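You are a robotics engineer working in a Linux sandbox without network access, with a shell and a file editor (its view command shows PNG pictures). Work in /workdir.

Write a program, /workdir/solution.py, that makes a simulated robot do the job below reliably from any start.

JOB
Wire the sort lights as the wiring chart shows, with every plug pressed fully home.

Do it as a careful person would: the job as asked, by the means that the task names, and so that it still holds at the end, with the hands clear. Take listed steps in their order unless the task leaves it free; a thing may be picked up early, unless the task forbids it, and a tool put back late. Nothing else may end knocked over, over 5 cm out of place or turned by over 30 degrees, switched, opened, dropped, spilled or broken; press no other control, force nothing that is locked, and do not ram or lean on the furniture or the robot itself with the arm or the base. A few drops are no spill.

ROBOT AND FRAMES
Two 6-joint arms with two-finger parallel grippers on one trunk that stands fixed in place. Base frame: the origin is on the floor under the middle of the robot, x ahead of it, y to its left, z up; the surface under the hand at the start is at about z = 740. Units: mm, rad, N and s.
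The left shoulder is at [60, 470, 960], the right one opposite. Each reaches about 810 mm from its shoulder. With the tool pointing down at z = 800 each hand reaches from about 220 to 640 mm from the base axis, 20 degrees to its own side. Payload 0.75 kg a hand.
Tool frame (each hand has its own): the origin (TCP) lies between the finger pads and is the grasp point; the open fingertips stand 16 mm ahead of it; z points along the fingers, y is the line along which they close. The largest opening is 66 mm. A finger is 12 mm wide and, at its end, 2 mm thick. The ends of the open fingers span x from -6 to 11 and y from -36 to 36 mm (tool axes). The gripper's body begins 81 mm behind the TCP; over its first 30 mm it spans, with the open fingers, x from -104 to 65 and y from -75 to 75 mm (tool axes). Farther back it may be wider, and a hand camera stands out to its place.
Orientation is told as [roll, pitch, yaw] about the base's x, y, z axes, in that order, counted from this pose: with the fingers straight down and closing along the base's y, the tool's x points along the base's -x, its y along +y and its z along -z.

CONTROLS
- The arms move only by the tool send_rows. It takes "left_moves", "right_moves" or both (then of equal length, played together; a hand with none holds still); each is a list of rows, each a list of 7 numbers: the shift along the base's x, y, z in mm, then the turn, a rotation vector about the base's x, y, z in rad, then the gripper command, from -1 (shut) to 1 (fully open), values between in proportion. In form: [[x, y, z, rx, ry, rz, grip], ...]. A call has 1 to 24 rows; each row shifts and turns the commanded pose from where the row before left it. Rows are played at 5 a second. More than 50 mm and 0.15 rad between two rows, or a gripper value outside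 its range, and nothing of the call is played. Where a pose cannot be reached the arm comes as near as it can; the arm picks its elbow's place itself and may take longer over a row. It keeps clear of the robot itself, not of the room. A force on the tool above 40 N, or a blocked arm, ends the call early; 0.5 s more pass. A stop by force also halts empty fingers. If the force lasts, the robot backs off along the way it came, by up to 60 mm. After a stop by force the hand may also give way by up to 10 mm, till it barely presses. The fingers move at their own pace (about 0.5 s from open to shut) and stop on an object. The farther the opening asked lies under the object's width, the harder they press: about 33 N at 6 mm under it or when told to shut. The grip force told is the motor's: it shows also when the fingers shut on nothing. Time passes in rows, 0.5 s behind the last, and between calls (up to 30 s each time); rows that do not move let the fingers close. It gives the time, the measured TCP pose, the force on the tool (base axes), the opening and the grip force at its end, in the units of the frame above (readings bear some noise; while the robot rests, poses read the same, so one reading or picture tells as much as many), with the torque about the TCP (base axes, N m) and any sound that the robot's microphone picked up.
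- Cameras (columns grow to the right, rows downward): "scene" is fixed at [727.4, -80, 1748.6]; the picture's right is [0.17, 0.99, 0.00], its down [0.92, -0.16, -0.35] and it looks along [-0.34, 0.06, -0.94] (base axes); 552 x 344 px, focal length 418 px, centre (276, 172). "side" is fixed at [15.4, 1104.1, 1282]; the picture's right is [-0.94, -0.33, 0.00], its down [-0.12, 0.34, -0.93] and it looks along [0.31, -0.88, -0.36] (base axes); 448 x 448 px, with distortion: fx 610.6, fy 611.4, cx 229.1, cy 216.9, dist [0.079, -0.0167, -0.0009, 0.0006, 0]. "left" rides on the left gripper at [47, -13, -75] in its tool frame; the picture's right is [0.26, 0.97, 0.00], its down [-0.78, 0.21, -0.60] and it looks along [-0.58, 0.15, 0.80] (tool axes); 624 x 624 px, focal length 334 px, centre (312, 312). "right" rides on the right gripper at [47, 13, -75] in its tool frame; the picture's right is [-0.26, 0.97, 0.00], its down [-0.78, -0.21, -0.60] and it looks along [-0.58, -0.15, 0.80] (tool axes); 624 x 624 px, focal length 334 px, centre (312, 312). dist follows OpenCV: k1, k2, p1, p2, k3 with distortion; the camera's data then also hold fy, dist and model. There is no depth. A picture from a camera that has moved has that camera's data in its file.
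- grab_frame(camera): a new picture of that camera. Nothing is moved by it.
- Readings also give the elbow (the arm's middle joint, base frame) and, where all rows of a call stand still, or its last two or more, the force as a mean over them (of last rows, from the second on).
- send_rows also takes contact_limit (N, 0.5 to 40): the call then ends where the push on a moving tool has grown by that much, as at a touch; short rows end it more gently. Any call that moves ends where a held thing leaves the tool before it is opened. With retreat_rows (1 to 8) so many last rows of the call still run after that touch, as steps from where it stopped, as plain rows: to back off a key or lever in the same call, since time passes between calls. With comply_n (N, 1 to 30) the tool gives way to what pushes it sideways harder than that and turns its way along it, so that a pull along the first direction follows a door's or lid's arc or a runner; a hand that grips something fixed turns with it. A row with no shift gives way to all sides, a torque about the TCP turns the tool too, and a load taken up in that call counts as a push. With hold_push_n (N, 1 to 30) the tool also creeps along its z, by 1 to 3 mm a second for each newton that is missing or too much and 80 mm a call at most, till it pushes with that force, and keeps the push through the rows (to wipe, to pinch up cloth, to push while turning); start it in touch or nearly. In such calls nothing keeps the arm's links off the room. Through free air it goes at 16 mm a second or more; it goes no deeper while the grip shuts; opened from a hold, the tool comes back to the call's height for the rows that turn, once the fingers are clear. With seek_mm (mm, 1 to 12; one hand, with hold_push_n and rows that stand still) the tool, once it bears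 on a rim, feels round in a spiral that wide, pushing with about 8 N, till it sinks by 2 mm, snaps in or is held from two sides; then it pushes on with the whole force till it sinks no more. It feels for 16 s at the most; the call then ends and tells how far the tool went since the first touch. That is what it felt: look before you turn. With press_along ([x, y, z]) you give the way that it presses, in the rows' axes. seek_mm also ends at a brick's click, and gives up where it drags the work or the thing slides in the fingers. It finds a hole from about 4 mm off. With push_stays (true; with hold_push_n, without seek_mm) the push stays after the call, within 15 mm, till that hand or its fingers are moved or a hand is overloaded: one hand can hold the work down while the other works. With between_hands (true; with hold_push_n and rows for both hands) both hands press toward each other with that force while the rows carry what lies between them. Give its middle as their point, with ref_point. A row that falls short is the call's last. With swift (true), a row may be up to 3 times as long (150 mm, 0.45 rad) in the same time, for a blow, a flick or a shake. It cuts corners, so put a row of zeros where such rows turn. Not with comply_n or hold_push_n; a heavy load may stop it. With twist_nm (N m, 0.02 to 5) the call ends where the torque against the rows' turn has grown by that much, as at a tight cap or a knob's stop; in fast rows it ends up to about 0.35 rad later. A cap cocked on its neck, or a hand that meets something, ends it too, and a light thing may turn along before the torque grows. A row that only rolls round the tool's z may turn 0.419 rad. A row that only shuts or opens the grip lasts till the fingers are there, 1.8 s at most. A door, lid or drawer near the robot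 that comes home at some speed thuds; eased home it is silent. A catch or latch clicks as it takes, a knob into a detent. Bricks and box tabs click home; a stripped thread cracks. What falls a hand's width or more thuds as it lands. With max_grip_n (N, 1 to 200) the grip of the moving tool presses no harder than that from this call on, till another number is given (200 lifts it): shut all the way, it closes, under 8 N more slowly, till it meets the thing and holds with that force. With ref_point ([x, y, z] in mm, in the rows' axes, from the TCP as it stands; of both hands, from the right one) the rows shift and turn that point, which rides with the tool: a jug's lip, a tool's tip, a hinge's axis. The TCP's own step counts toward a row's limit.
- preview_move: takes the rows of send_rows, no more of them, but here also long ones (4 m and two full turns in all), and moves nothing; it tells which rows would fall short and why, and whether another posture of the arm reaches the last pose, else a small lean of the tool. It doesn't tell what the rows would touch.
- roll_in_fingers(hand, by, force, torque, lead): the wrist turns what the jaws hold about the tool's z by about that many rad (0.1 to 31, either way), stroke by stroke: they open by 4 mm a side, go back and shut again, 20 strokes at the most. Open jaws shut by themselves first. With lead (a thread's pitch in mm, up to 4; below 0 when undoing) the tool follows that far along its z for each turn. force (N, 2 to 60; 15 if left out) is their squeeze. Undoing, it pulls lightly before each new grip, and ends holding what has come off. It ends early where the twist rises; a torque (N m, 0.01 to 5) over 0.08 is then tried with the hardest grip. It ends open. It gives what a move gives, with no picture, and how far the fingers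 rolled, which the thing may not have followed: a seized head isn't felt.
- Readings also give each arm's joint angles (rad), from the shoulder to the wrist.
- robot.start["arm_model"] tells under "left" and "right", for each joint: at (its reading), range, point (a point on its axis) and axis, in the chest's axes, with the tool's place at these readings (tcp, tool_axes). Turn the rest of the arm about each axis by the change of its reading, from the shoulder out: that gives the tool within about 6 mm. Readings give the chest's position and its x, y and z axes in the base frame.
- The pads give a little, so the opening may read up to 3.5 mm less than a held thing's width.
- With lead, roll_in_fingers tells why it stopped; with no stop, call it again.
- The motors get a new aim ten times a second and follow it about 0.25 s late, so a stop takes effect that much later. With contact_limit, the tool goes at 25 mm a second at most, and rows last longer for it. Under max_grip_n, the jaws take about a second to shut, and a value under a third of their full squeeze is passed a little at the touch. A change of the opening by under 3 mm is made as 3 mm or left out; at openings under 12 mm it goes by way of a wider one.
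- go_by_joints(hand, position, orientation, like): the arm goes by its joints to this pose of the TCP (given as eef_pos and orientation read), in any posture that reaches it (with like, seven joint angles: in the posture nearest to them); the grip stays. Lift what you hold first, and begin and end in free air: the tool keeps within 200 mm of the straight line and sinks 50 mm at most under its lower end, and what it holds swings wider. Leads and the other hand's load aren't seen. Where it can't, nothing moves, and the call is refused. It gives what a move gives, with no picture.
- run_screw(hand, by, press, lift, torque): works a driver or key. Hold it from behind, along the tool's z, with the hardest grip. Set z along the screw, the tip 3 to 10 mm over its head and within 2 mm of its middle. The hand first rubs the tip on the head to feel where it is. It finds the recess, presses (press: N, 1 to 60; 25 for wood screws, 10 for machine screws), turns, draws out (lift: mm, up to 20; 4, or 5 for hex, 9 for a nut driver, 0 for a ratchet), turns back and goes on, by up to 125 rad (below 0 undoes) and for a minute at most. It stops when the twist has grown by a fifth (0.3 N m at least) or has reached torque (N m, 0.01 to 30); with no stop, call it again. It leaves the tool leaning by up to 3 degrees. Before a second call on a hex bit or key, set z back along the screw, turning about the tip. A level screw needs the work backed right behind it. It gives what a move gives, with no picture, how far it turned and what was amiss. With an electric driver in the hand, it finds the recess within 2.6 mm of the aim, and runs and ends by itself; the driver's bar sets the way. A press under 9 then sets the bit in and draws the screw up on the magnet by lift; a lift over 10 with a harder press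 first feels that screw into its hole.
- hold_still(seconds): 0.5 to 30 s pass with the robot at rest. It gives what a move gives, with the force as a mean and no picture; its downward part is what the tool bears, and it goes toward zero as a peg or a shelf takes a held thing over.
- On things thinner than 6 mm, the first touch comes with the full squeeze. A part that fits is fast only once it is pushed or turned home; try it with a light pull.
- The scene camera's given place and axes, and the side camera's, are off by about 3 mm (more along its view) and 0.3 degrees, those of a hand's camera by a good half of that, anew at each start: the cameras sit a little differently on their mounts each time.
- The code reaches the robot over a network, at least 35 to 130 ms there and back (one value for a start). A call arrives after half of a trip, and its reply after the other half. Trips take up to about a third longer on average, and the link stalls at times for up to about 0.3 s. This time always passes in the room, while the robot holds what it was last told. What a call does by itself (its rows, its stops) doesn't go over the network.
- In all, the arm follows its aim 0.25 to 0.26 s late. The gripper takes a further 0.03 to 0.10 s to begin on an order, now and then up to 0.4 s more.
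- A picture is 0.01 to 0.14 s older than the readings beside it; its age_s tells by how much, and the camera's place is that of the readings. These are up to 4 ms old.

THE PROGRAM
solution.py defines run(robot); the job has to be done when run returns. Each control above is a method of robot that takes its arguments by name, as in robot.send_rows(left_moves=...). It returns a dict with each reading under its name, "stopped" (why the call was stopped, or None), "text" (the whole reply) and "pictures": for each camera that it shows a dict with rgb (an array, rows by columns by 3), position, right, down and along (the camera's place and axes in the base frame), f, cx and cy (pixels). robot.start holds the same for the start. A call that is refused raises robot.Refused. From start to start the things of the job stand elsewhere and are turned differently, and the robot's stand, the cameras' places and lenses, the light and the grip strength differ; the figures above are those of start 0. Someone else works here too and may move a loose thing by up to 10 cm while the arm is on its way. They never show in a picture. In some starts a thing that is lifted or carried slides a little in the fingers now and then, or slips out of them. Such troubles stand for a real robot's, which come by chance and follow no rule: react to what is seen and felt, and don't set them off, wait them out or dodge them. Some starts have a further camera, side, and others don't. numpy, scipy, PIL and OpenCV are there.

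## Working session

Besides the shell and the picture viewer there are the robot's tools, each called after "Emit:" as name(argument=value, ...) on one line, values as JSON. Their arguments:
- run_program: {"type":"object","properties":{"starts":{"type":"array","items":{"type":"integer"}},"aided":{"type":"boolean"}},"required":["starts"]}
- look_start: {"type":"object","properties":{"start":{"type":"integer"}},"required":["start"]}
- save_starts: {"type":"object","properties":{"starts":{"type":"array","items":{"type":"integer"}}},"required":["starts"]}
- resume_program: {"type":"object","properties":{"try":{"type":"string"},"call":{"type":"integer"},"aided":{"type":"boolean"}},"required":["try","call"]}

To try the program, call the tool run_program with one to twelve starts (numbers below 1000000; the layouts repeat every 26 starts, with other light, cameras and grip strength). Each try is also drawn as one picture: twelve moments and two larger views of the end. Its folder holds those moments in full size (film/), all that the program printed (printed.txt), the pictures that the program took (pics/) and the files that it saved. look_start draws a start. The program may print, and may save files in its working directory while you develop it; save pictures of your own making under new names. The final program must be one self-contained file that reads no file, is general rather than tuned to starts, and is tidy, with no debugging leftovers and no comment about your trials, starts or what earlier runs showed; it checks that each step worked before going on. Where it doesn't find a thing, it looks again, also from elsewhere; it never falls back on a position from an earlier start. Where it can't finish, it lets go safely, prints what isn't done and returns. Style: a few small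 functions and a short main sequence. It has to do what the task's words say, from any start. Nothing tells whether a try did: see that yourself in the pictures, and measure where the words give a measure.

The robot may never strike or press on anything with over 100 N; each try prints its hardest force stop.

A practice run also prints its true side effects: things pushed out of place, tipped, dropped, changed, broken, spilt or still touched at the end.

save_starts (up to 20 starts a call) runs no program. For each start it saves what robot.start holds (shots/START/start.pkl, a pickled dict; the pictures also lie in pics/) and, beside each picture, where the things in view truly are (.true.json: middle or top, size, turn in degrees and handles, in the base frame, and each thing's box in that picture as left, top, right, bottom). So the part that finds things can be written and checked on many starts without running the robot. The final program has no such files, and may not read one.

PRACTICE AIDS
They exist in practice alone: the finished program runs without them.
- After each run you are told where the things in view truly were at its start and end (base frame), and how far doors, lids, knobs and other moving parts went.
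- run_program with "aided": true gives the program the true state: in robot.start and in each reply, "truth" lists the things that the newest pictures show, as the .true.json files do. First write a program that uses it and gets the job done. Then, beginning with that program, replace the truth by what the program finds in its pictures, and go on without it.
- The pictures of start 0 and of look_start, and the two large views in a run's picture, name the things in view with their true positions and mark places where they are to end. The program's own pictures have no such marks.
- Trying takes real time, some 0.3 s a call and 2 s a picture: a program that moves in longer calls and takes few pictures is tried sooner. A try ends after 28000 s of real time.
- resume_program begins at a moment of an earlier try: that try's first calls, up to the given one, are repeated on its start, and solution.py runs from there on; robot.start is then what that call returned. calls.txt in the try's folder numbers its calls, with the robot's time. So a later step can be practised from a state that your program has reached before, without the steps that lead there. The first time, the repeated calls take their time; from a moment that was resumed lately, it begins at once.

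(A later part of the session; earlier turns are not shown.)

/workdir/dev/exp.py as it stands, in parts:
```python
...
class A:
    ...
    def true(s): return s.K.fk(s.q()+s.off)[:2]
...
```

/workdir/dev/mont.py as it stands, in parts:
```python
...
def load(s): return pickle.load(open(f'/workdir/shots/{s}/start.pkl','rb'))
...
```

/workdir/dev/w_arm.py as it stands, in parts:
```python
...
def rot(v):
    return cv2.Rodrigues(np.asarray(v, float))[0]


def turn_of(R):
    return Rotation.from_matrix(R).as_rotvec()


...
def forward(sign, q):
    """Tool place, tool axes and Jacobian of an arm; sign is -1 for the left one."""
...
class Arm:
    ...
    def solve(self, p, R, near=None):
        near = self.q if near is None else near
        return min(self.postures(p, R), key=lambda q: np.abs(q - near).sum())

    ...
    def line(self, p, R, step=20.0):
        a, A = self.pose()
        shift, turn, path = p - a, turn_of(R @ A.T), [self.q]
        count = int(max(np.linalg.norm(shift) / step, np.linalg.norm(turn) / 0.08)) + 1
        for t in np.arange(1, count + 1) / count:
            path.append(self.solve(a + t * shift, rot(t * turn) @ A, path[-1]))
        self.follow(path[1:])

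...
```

View /workdir/dev/a.png

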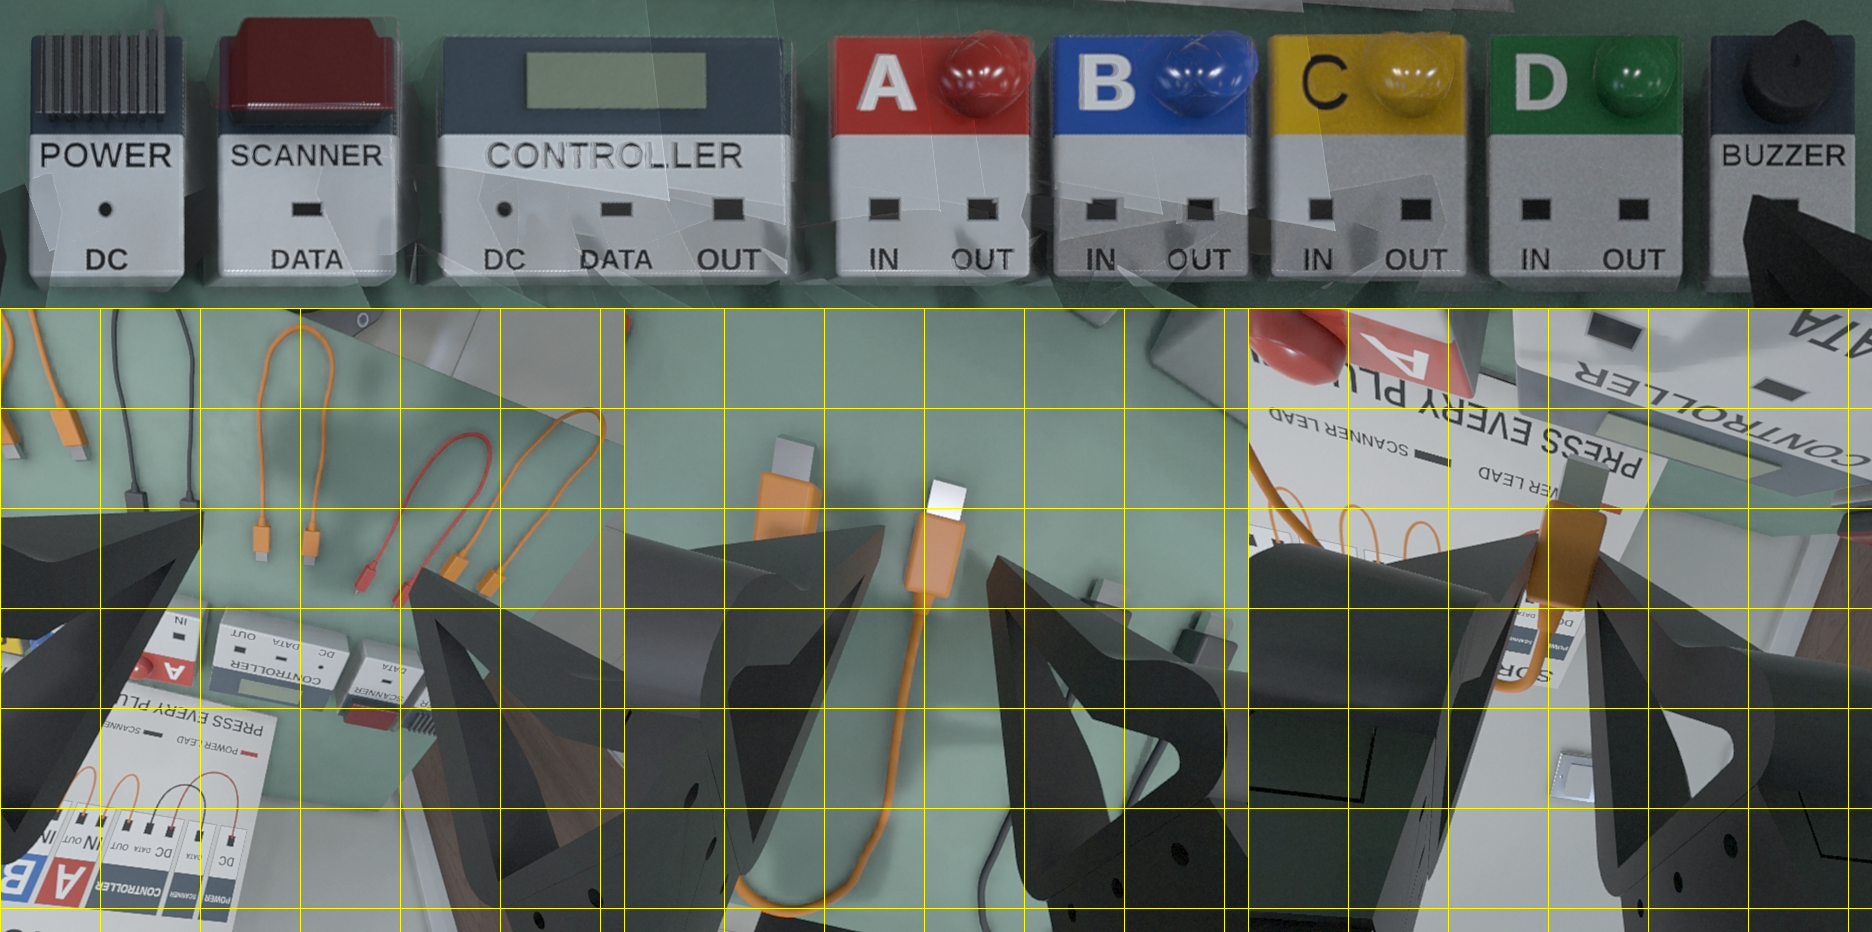

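```bash
cd /workdir/dev; cat > w_eye.py <<'E'
from w_arm import *
from scipy.ndimage import map_coordinates

BENCH, TOP = 740.0, 782.0
FRONT, BAND, BACK = -30.1, 33.8, 78.0
SLATE = (50, 62, 80)
UNITS = [(229.9, 69.8, SLATE), (139.4, 80.2, SLATE), (0.0, 157.0, SLATE), (-142.8, 87.5, (170, 40, 40)),
         (-240.8, 87.5, (35, 65, 160)), (-338.9, 87.5, (190, 160, 20)), (-436.9, 87.5, (25, 100, 50)), (-525.8, 65.5, SLATE)]
SOCKETS = {'POWER DC': 229.9, 'SCANNER DATA': 139.4, 'CONTROLLER DC': 50.6, 'CONTROLLER DATA': 0.0, 'CONTROLLER OUT': -50.6,
           'A IN': -120.8, 'A OUT': -164.8, 'B IN': -218.8, 'B OUT': -262.8, 'C IN': -316.9, 'C OUT': -360.9,
           'D IN': -414.9, 'D OUT': -458.9, 'BUZZER IN': -525.8}


class View:
    """A picture, the pose of its camera, and the pixels that the fingers leave free."""

    def __init__(self, picture, side=None, opening=66.0):
        self.rgb, self.f = picture['rgb'].astype(np.float32), picture['f']
        self.centre = np.array([picture['cx'], picture['cy']]) - 0.5
        self.place = np.array(picture['position'], float)
        self.axes = Rotation.from_matrix(np.c_[picture['right'], picture['down'], picture['along']]).as_matrix()
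        free = np.ones(self.rgb.shape[:2], np.uint8)
        if side:
            wide = np.array([[(0, 199), (209, 195), (211, 232), (-22, 624), (-22, 624)], [(624, 340), (415, 254), (403, 285), (462, 624), (624, 624)]])
            shut = np.array([[(0, 226), (296, 217), (294, 252), (172, 624), (0, 624)], [(624, 344), (346, 234), (333, 268), (358, 624), (624, 624)]])
            for finger in shut + (wide - shut) * (opening - 16) / 50:
                cv2.fillPoly(free, [finger.astype(np.int32)], 0)
        self.free = free[:, ::-1].copy() if side == 'right' else free

    def project(self, points, change=None):
        place, axes = (self.place, self.axes) if change is None else self.moved(change)
        local = (points - place) @ axes
        return self.centre + self.f * local[..., :2] / np.maximum(local[..., 2:], 1.0)

    def moved(self, change):
        return self.place + change[:3], rot(change[3:]) @ self.axes

    def sample(self, image, pixels):
        return map_coordinates(image, [pixels[..., 1], pixels[..., 0]], order=1, cval=0.0)

    def from_above(self, image, xs, ys, z):
        """The image laid on a level plane (rows along x, columns along y), and where it is valid."""
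        grid = self.project(np.stack([*np.meshgrid(xs, ys, indexing='ij'), np.full((len(xs), len(ys)), z)], -1)).astype(np.float32)
        return cv2.remap(image, grid, None, cv2.INTER_LINEAR), cv2.remap(self.free, grid, None, cv2.INTER_NEAREST) > 0


def socket_outline(name):
    """Points on the edge of a socket and their normals, which point from dark to light."""
    if name.endswith('DC'):
        angle = np.arange(12) * np.pi / 6
        normals = np.c_[np.cos(angle), np.sin(angle), 0 * angle]
        return 3.3 * normals + SOCKETS[name] * Y, normals
    return rectangle(SOCKETS[name] * Y, 5.8 if name.endswith('DATA') else 9.2, 13.2, 4)


def segment(a, b, normal, count):
    share = (np.arange(count)[:, None] + 0.5) / count
    return a * (1 - share) + b * share, np.tile(normal, (count, 1))


def rectangle(middle, deep, wide, count):
    sides = [segment(middle + k * a * u / 2 - (b / 2 - 1) * v, middle + k * a * u / 2 + (b / 2 - 1) * v, k * u, count)
             for k in (1, -1) for a, u, b, v in ((deep, X, wide, Y), (wide, Y, deep, X))]
    return [np.vstack(part) for part in zip(*sides)]


def row_edges():
    parts = [socket_outline(name) for name in SOCKETS]
    points, normals = rectangle(58.2 * X, 25.1, 80.7, 6)
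    parts.append((points, -normals))
    for y, width, _ in UNITS:
        parts.append(segment(BAND * X + (y - width / 2 + 4) * Y, BAND * X + (y + width / 2 - 4) * Y, -X, 14))
        parts.append(segment(FRONT * X + (y - width / 2 + 4) * Y, FRONT * X + (y + width / 2 - 4) * Y, X, 4))
        parts += [segment((FRONT + 4) * X + (y + k * width / 2) * Y, (BAND - 3) * X + (y + k * width / 2) * Y, -k * Y, 4) for k in (1, -1)]
    return [np.vstack(part) for part in zip(*parts)]


def features(rgb):
    """Local contrast and two colour differences, none of which depends much on the light."""
    red, green, blue = np.log(rgb + 12).transpose(2, 0, 1)
    layers = np.dstack([np.minimum(np.minimum(red, green), blue), red - green, (red + green) / 2 - blue]).astype(np.float32)
    return np.clip(layers - cv2.GaussianBlur(layers, (0, 0), 8), -0.5, 0.5)


def match_row(view, xs, ys):
    """How well the row of units fits with the middle of its controller at each of these places (2 mm apart)."""
    pattern = np.full((70, 440, 3), (70, 100, 85), np.float32)
    for y, width, colour in UNITS:
        columns = slice(round((y - width / 2 + 590) / 2), round((y + width / 2 + 590) / 2))
        pattern[round((FRONT + 44) / 2):, columns][:32], pattern[round((BAND + 44) / 2):round((BACK + 44) / 2), columns] = (160, 165, 175), colour
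    for y in SOCKETS.values():
        cv2.circle(pattern, (round((y + 590) / 2), 22), 2, (20, 20, 20), -1)
    seen, valid = view.from_above(view.rgb, np.arange(xs[0] - 44, xs[-1] + 95, 2), np.arange(ys[0] - 590, ys[-1] + 289, 2), TOP)
    seen = features(np.where(valid[..., None], seen, seen[valid].mean(0) if valid.any() else 0)) * valid[..., None]
    return cv2.matchTemplate(seen, features(pattern), cv2.TM_CCORR)


def find_edges(view, image, pixels, normals, span, either_way=False):
    """Where the image rises most steeply along each normal within span pixels, and how steeply."""
    steps = np.arange(-span, span + 0.1, 0.5)
    track = pixels[:, None] + steps[:, None] * normals[:, None]
    values = np.stack([view.sample(layer, track) for layer in np.atleast_3d(image).transpose(2, 0, 1)], -1)
    slope = values[:, 2:] - values[:, :-2]
    slope = np.linalg.norm(slope, axis=2) if either_way else slope[..., 0]
    best = np.clip(np.argmax(slope * np.exp(-0.7 * (steps[1:-1] / span) ** 2), 1), 1, slope.shape[1] - 2)
    a, b, c = (slope[np.arange(len(best)), best + k] for k in (-1, 0, 1))
    shift = steps[best + 1] + 0.5 * np.clip(0.5 * (a - c) / np.minimum(a - 2 * b + c, -1e-6), -1, 1)
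    return shift, np.where(view.sample(view.free, track).min(1) > 0, b, 0.0)


def image_normals(view, points, normals, change=None):
    pixels = view.project(points, change)
    along = view.project(points + np.cross(Z, normals), change) - pixels
    across = along[:, ::-1] * [-1, 1] / (np.linalg.norm(along, axis=1, keepdims=True) + 1e-9)
    return pixels, across * np.sign(np.sum(across * (view.project(points + normals, change) - pixels), 1, keepdims=True))


def slopes(function, x, step):
    base = function(x)
    return base, np.transpose([(function(x + h * e) - base) / h for e, h in zip(np.eye(len(x)), np.broadcast_to(step, len(x)))])


def fit_row(view, points, normals, prior, change):
    """Correct the camera's pose till the edges fit; gives the change, its spread, and how many edges agree of how many."""
    grey = cv2.GaussianBlur(np.log(view.rgb.min(2) + 20), (0, 0), 0.8)
    pixels = view.project(points, change)
    shown = (view.sample(view.free, pixels) > 0) & (view.rgb.max(2) > 0).any()
    points, normals, weight = points[shown], normals[shown], np.linalg.inv(prior)
    if len(points) < 30:
        return change, prior, 0, len(points)
    for span in (12, 10, 8, 6, 5, 4, 3, 3):
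        pixels, across = image_normals(view, points, normals, change)
        shift, strength = find_edges(view, grey, pixels, across, span)
        _, J = slopes(lambda c: np.sum((view.project(points, c) - pixels) * across, 1), change, [0.1] * 3 + [1e-4] * 3)
        step = np.zeros(6)
        for _ in range(4):
            trust = np.clip(strength / 0.12, 0, 1) ** 2 / (1 + ((shift - J @ step) / (span / 5)) ** 2) / (span / 2.5) ** 2
            spread = np.linalg.inv(J.T @ (J * trust[:, None]) + weight)
            step = spread @ (J.T @ (trust * shift) - weight @ change)
        change = change + step
    return change, spread, int(np.sum((np.abs(shift - J @ step) < 1) & (strength > 0.05))), len(points)


class Survey:
    """Keeps the place of the row and the errors of both arms, refined by every picture that shows the row."""
    ARM_SPREAD = np.r_[np.radians([0.8, 0.5, 0.5, 2, 2, 2]), [1.5] * 3, [1.5] * 3, [0.003] * 3]
    PICTURE_SPREAD = np.r_[[0.8] * 3, [0.004] * 3]

    def __init__(self, x, y):
        self.state = np.r_[x, y, TOP, 0.0, np.zeros(30)]
        self.spread = np.diag(np.r_[8, 8, 0.5, 0.004, self.ARM_SPREAD, self.ARM_SPREAD] ** 2)
        self.edges = row_edges()

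    def errors(self, sign, state=None):
        return (self.state if state is None else state)[4:].reshape(2, -1)[int(sign > 0)]

    def camera(self, state, sign, q, place, axes):
        errors = self.errors(sign, state)
        (a, A, _), (b, B, _) = forward(sign, q), forward(sign, q + errors[:6])
        return b + errors[6:9] + B @ (A.T @ (place - a) + errors[9:12]), B @ rot(errors[12:]) @ A.T @ axes

    def point(self, offset):
        return self.state[:3] + offset @ rot(self.state[3] * Z).T

    def update(self, view, sign, q):
        """Set the view's pose by the kinematics; gives the change of pose that the row asks for, if it is seen well."""
        read = sign, q, view.place, view.axes
        view.place, view.axes = self.camera(self.state, *read)

        def relative(state):
            place, axes = self.camera(state, *read)
            back = rot((self.state[3] - state[3]) * Z)
            return np.r_[self.state[:3] + back @ (place - state[:3]), turn_of(back @ axes @ view.axes.T)]

        _, H = slopes(relative, self.state, 1e-4)
        prior = H @ self.spread @ H.T + np.diag(self.PICTURE_SPREAD ** 2)
        points, normals = self.point(self.edges[0]), self.edges[1]
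        starts = [np.zeros(6)]
        if np.trace(prior[3:, 3:]) > 0.012 ** 2:
            near = np.arange(-30, 31, 2)
            i, j = np.unravel_index(match_row(view, self.state[0] + near, self.state[1] + near).argmax(), (len(near),) * 2)
            starts.append(np.r_[-near[i], -near[j], np.zeros(4)])
        change, spread, agree, shown = max((fit_row(view, points, normals, prior, start) for start in starts), key=lambda fit: fit[2])
        self.note = (agree, shown, float(change @ np.linalg.solve(prior, change)), change, np.sqrt(np.diag(spread)))
        if agree < max(25, 0.4 * shown) or change @ np.linalg.solve(prior, change) > 50:
            return None
        fitted, before = view.moved(change), self.state
        gain = self.spread @ H.T @ np.linalg.inv(prior)
        self.state, self.spread = self.state + gain @ change, self.spread - gain @ (prior - spread) @ gain.T
        view.place, view.axes = self.camera(self.state, *read)
        onward = rot((self.state[3] - before[3]) * Z)
        return np.r_[self.state[:3] + onward @ (fitted[0] - before[:3]) - view.place, turn_of(onward @ fitted[1] @ view.axes.T)]


def locate_row(views):
    xs, ys = np.arange(420, 660, 2), np.arange(-100, 500, 2)
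    score = sum(cv2.GaussianBlur(cv2.dilate(match_row(view, xs, ys), np.ones((k, k))), (0, 0), k / 2) for view, k in views)
    i, j = np.unravel_index(score.argmax(), score.shape)
    return xs[i], ys[j]
E
cat > t_row.py <<'E'
from w_eye import *; from mont import load; import pickle,time,sys
np.set_printoptions(precision=1,suppress=True,linewidth=200)
for s in range(26):
    P=load(s)['pictures']; t=time.time()
    print(s,[int(v) for v in locate_row([(View(P['scene']),1)])],[int(v) for v in locate_row([(View(P[h],h),9) for h in('left','right')])],[int(v) for v in locate_row([(View(P['scene']),3)]+[(View(P[h],h),9) for h in('left','right')])],end=' | ' if s%2==0 else '\n')
for s in (0,5):
    log=pickle.load(open(f'../runs/005_start{s}/log.pkl','rb')); P=load(s)['pictures']
    S=Survey(*locate_row([(View(P['scene']),3)]+[(View(P[h],h),9) for h in('left','right')])); E=[];t=time.time(); N=[]
    for tag,m in log:
        if len(m.get('pictures',{}))!=1: continue
        h=list(m['pictures'])[0]
        if h=='scene': continue
        v=View(m['pictures'][h],h,m[h+'_opening']); c=S.update(v,-1 if h=='left' else 1,np.delete(m[h+'_joint angles'],2))
        a,n,mh,ch,sd=S.note; N.append('%s%d/%d m%.0f%s'%(h[0],a,n,mh,'' if c is not None else '!!'))
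        if c is not None:
            pt=v.place+v.axes[:,2]*100; E.append(np.r_[ch[:3]+np.cross(ch[3:],pt-v.place),np.degrees(ch[3:])])
    print(' '.join(N)); print(np.sqrt(np.mean(np.square(E[10:]),0)).round(2).tolist(),S.state[:3],np.degrees(S.state[3]),time.time()-t)
    for k in(-1,1): e=S.errors(k); print(np.degrees(e[:6]),e[6:12],np.degrees(e[12:]))
E
python3 t_row.py
```

```text
0 [558, 138] [572, 146] [560, 138] | 1 [508, 140] [502, 146] [506, 142]
2 [552, 202] [560, 174] [554, 202] | 3 [510, 196] [514, 190] [512, 194]
4 [564, 244] [568, 232] [564, 242] | 5 [564, 288] [546, 288] [564, 288]
6 [508, 236] [470, 242] [508, 238] | 7 [554, 94] [514, 106] [554, 94]
8 [572, 262] [566, 250] [570, 256] | 9 [554, 242] [572, 246] [558, 242]
10 [502, 294] [500, 294] [502, 294] | 11 [510, 304] [510, 306] [510, 304]
12 [560, 200] [548, 182] [558, 198] | 13 [552, 138] [588, 130] [552, 138]
14 [516, 92] [504, 86] [514, 92] | 15 [558, 146] [558, 146] [558, 146]
16 [560, 240] [566, 252] [560, 242] | 17 [554, 96] [550, 94] [554, 96]
18 [506, 148] [510, 146] [506, 146] | 19 [560, 200] [576, 200] [562, 200]
20 [564, 100] [566, 90] [564, 98] | 21 [550, 296] [566, 298] [552, 296]
22 [554, 190] [570, 192] [556, 190] | 23 [506, 236] [476, 256] [506, 236]
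24 [552, 186] [590, 172] [552, 186] | 25 [558, 92] [564, 88] [558, 92]
l96/110 m4 l100/113 m1 l68/80 m0 l96/105 m1 l73/79 m0 l70/79 m0 l180/223 m5 l123/144 m0 l109/135 m1 l147/176 m0 l135/153 m1 l204/232 m4 l186/220 m2 l171/199 m1 l181/212 m1 l162/184 m1 l85/100 m6 l154/172 m3 l100/120 m4 l117/131 m1 l96/102 m1 l169/194 m2 l161/187 m1 l153/182 m2 l94/113 m2 l148/165 m0 r103/122 m2 r94/98 m1 r110/119 m1 r94/95 m0 r61/61 m0 r94/98 m0 r214/255 m3 r182/213 m1 r139/163 m0 r170/192 m0 r168/189 m0 r242/277 m0 r152/177 m0 r190/227 m0 r162/189 m0 r166/190 m0 r155/172 m2 r147/172 m1 r163/180 m0 r119/144 m0 r122/137 m0 r112/129 m0 r184/199 m0 r152/178 m0 r137/165 m0 r154/175 m0
[0.74, 1.39, 0.61, 0.16, 0.35, 0.33] [549.6 142.4 781.5] -0.0021105397792130737 2.550909996032715
[-0.8  0.2  0.2  2.5  1.3  1.2] [ 0.4  1.4  3.9 -1.9  0.  -0.9] [ 0.1  0.  -0. ]
[-0.4  0.1  0.3  1.1  1.1  1.2] [-0.1 -1.5  1.  -0.9 -0.5 -0.7] [0.1 0.1 0. ]
l119/133 m6 l126/132 m1 l112/125 m1 l100/107 m0 l96/104 m0 l92/103 m0 l207/237 m1 l174/211 m0 l178/205 m1 l181/205 m1 l199/236 m1 l230/261 m3 l197/232 m3 l206/229 m2 l198/232 m1 l168/196 m1 l88/99 m4 l144/168 m2 l106/130 m3 l115/127 m1 l98/105 m1 l163/193 m2 l167/186 m1 l140/169 m1 l109/119 m2 l172/188 m0 r92/101 m2 r0/24 m0!! r110/120 m2 r0/9 m0!! r0/0 m0!! r0/12 m0!! r184/224 m4 r143/168 m1 r63/77 m0 r103/114 m0 r87/103 m0 r235/269 m0 r83/103 m0 r136/157 m0 r109/124 m0 r96/117 m0 r159/178 m1 r107/118 m1 r172/196 m0 r63/72 m0 r138/148 m0 r63/73 m0 r179/200 m0 r180/197 m0 r98/112 m0 r136/154 m1
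[1.32, 0.98, 0.71, 0.39, 0.15, 0.32] [548.9 294.3 781.8] 0.3202948693411324 2.570634126663208
[-0.3 -0.1  0.   1.   2.3  2.7] [ 1.6 -0.2  1.8 -0.8 -0.1 -0.4] [-0.1  0.  -0. ]
[ 0.9 -0.   0.1 -1.8 -0.1 -1. ] [-1.1 -0.  -0.4  1.2 -0.6 -1.2] [-0.   0.1  0. ]
```

```bash
cd /workdir/dev; cat > t_col.py <<'E'
from w_eye import *; from mont import load; import json
im=np.full((700,1400,3),255,np.uint8); col={'link':(0,140,255),'power':(0,0,220),'scanner':(0,0,0)}
R=[]
for s in range(26):
    P=load(s)['pictures']
    for h in('left','right'):
        v=View(P[h],h); L=np.log(cv2.GaussianBlur(v.rgb,(0,0),1)+6); g=(v.free>0)&(L[...,1]-L[...,0]>.12)&(L[...,1]>L[...,2]-.05); ref=np.median(L[g],0); R.append(np.r_[ref[0]-ref[1],ref[2]-ref[1],np.exp(ref[1])])
        def dot(c,k,r=2):
            d=c-ref; u,w=d[0]-d[1],d[2]-d[1]
            cv2.circle(im,(int(100+u*300),int(200-w*300)),r,k,-1); cv2.circle(im,(int(800+u*300),int(300-d[1]*200)),r,k,-1)
        i=np.random.randint(0,250,150); j=np.random.randint(0,624,150)
        for a,b in zip(i,j):
            if g[a,b]: dot(L[a,b],(0,180,0),1)
        for t in json.load(open(f'../shots/{s}/pics/000_{h}.true.json'))['things']:
            if t['name'].endswith('plug'):
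                b=t['box']; x,y=(b[0]+b[2])//2,(b[1]+b[3])//2
                if min(b)>0 and max(b)<623 and v.free[b[1]:b[3],b[0]:b[2]].all(): dot(L[y-2,x],col[t['name'].split()[0]])
for u in np.arange(0,2,.5): cv2.line(im,(int(100+u*300),0),(int(100+u*300),700),(200,200,200)); cv2.line(im,(int(800+u*300),0),(int(800+u*300),700),(200,200,200))
for w in np.arange(-1.5,1,.5): cv2.line(im,(0,int(200-w*300)),(690,int(200-w*300)),(200,200,200)); cv2.line(im,(710,int(300-w*200)),(1400,int(300-w*200)),(200,200,200))
cv2.imwrite('a.png',im); R=np.array(R); print(R.min(0),np.median(R,0),R.max(0))
E
python3 t_col.py
```

```text
Traceback (most recent call last):
  File "/workdir/dev/t_col.py", line 16, in <module>
    b=t['box']; x,y=(b[0]+b[2])//2,(b[1]+b[3])//2
      ~^^^^^^^
KeyError: 'box'
```

View /workdir/dev/a.png

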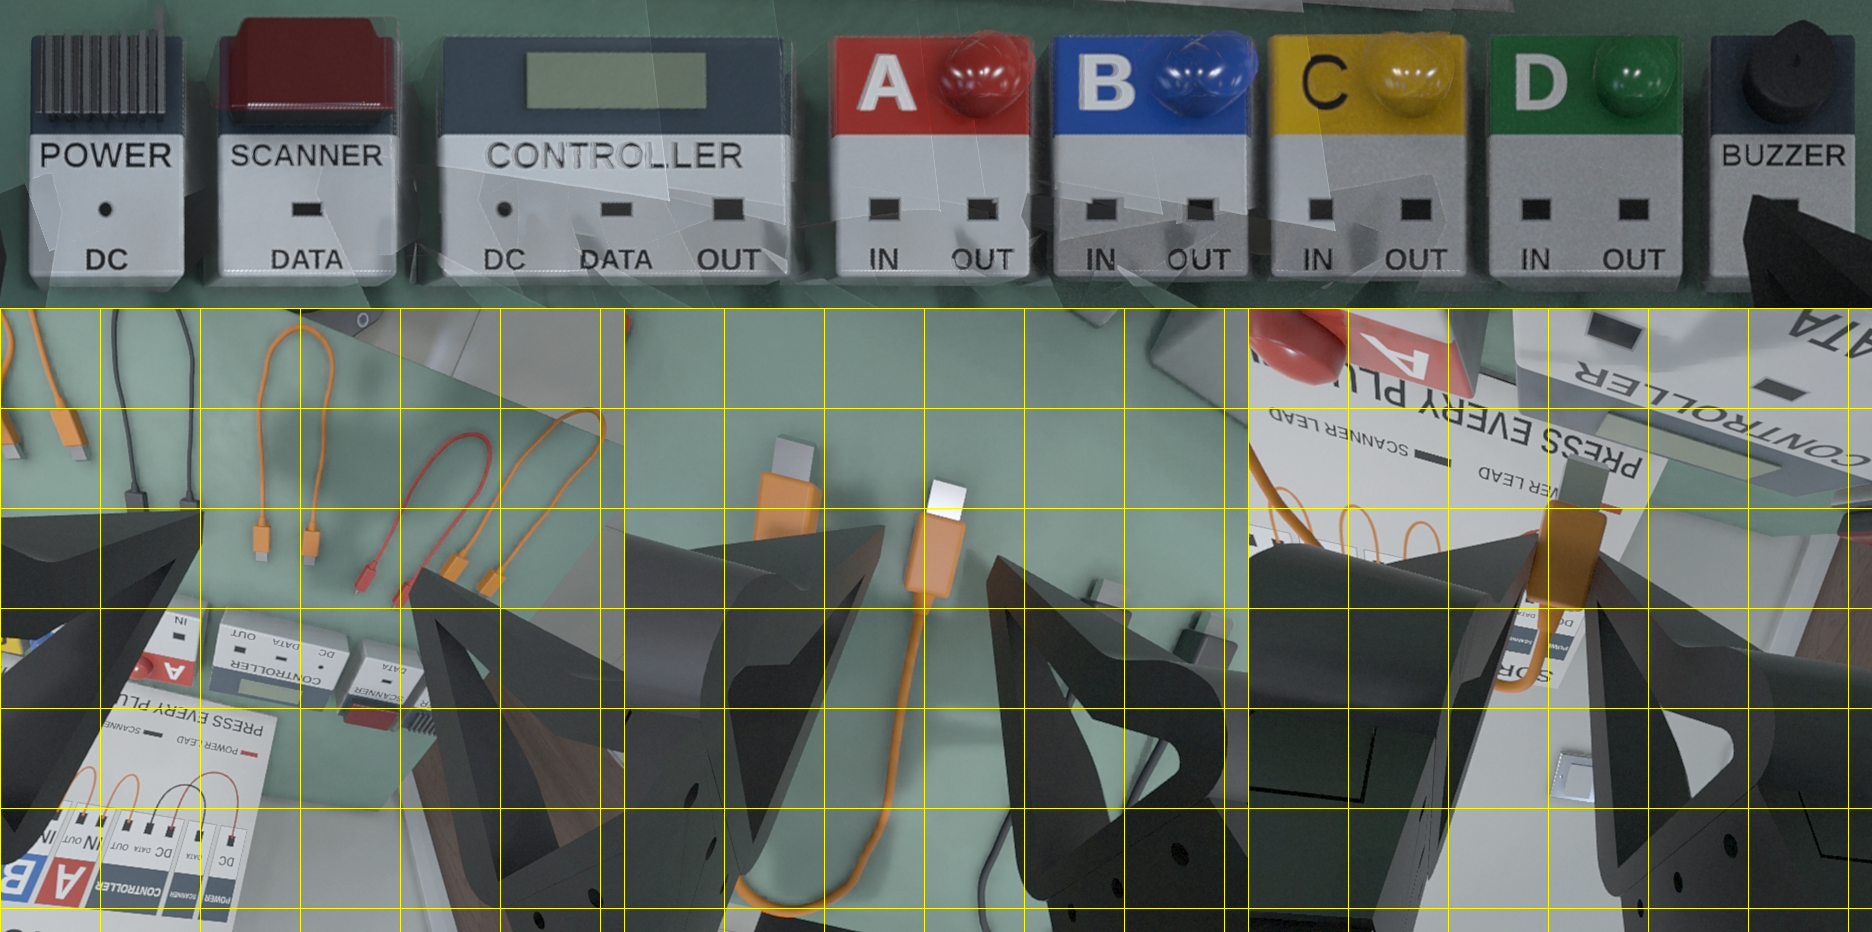

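```bash
cd /workdir/dev; sed -i "s/if t\['name'\].endswith('plug'):/if t['name'].endswith('plug') and 'box' in t:/" t_col.py; python3 t_col.py && python3 -c "
import cv2; cv2.imwrite('a.png',cv2.resize(cv2.imread('a.png'),None,fx=.75,fy=.75,interpolation=cv2.INTER_AREA))"
```

```text
[-0.29431915 -0.16209841 81.379524  ] [-0.22942781 -0.11591935 93.7755    ] [-1.8515348e-01 -5.8159351e-02  1.1435012e+02]
```

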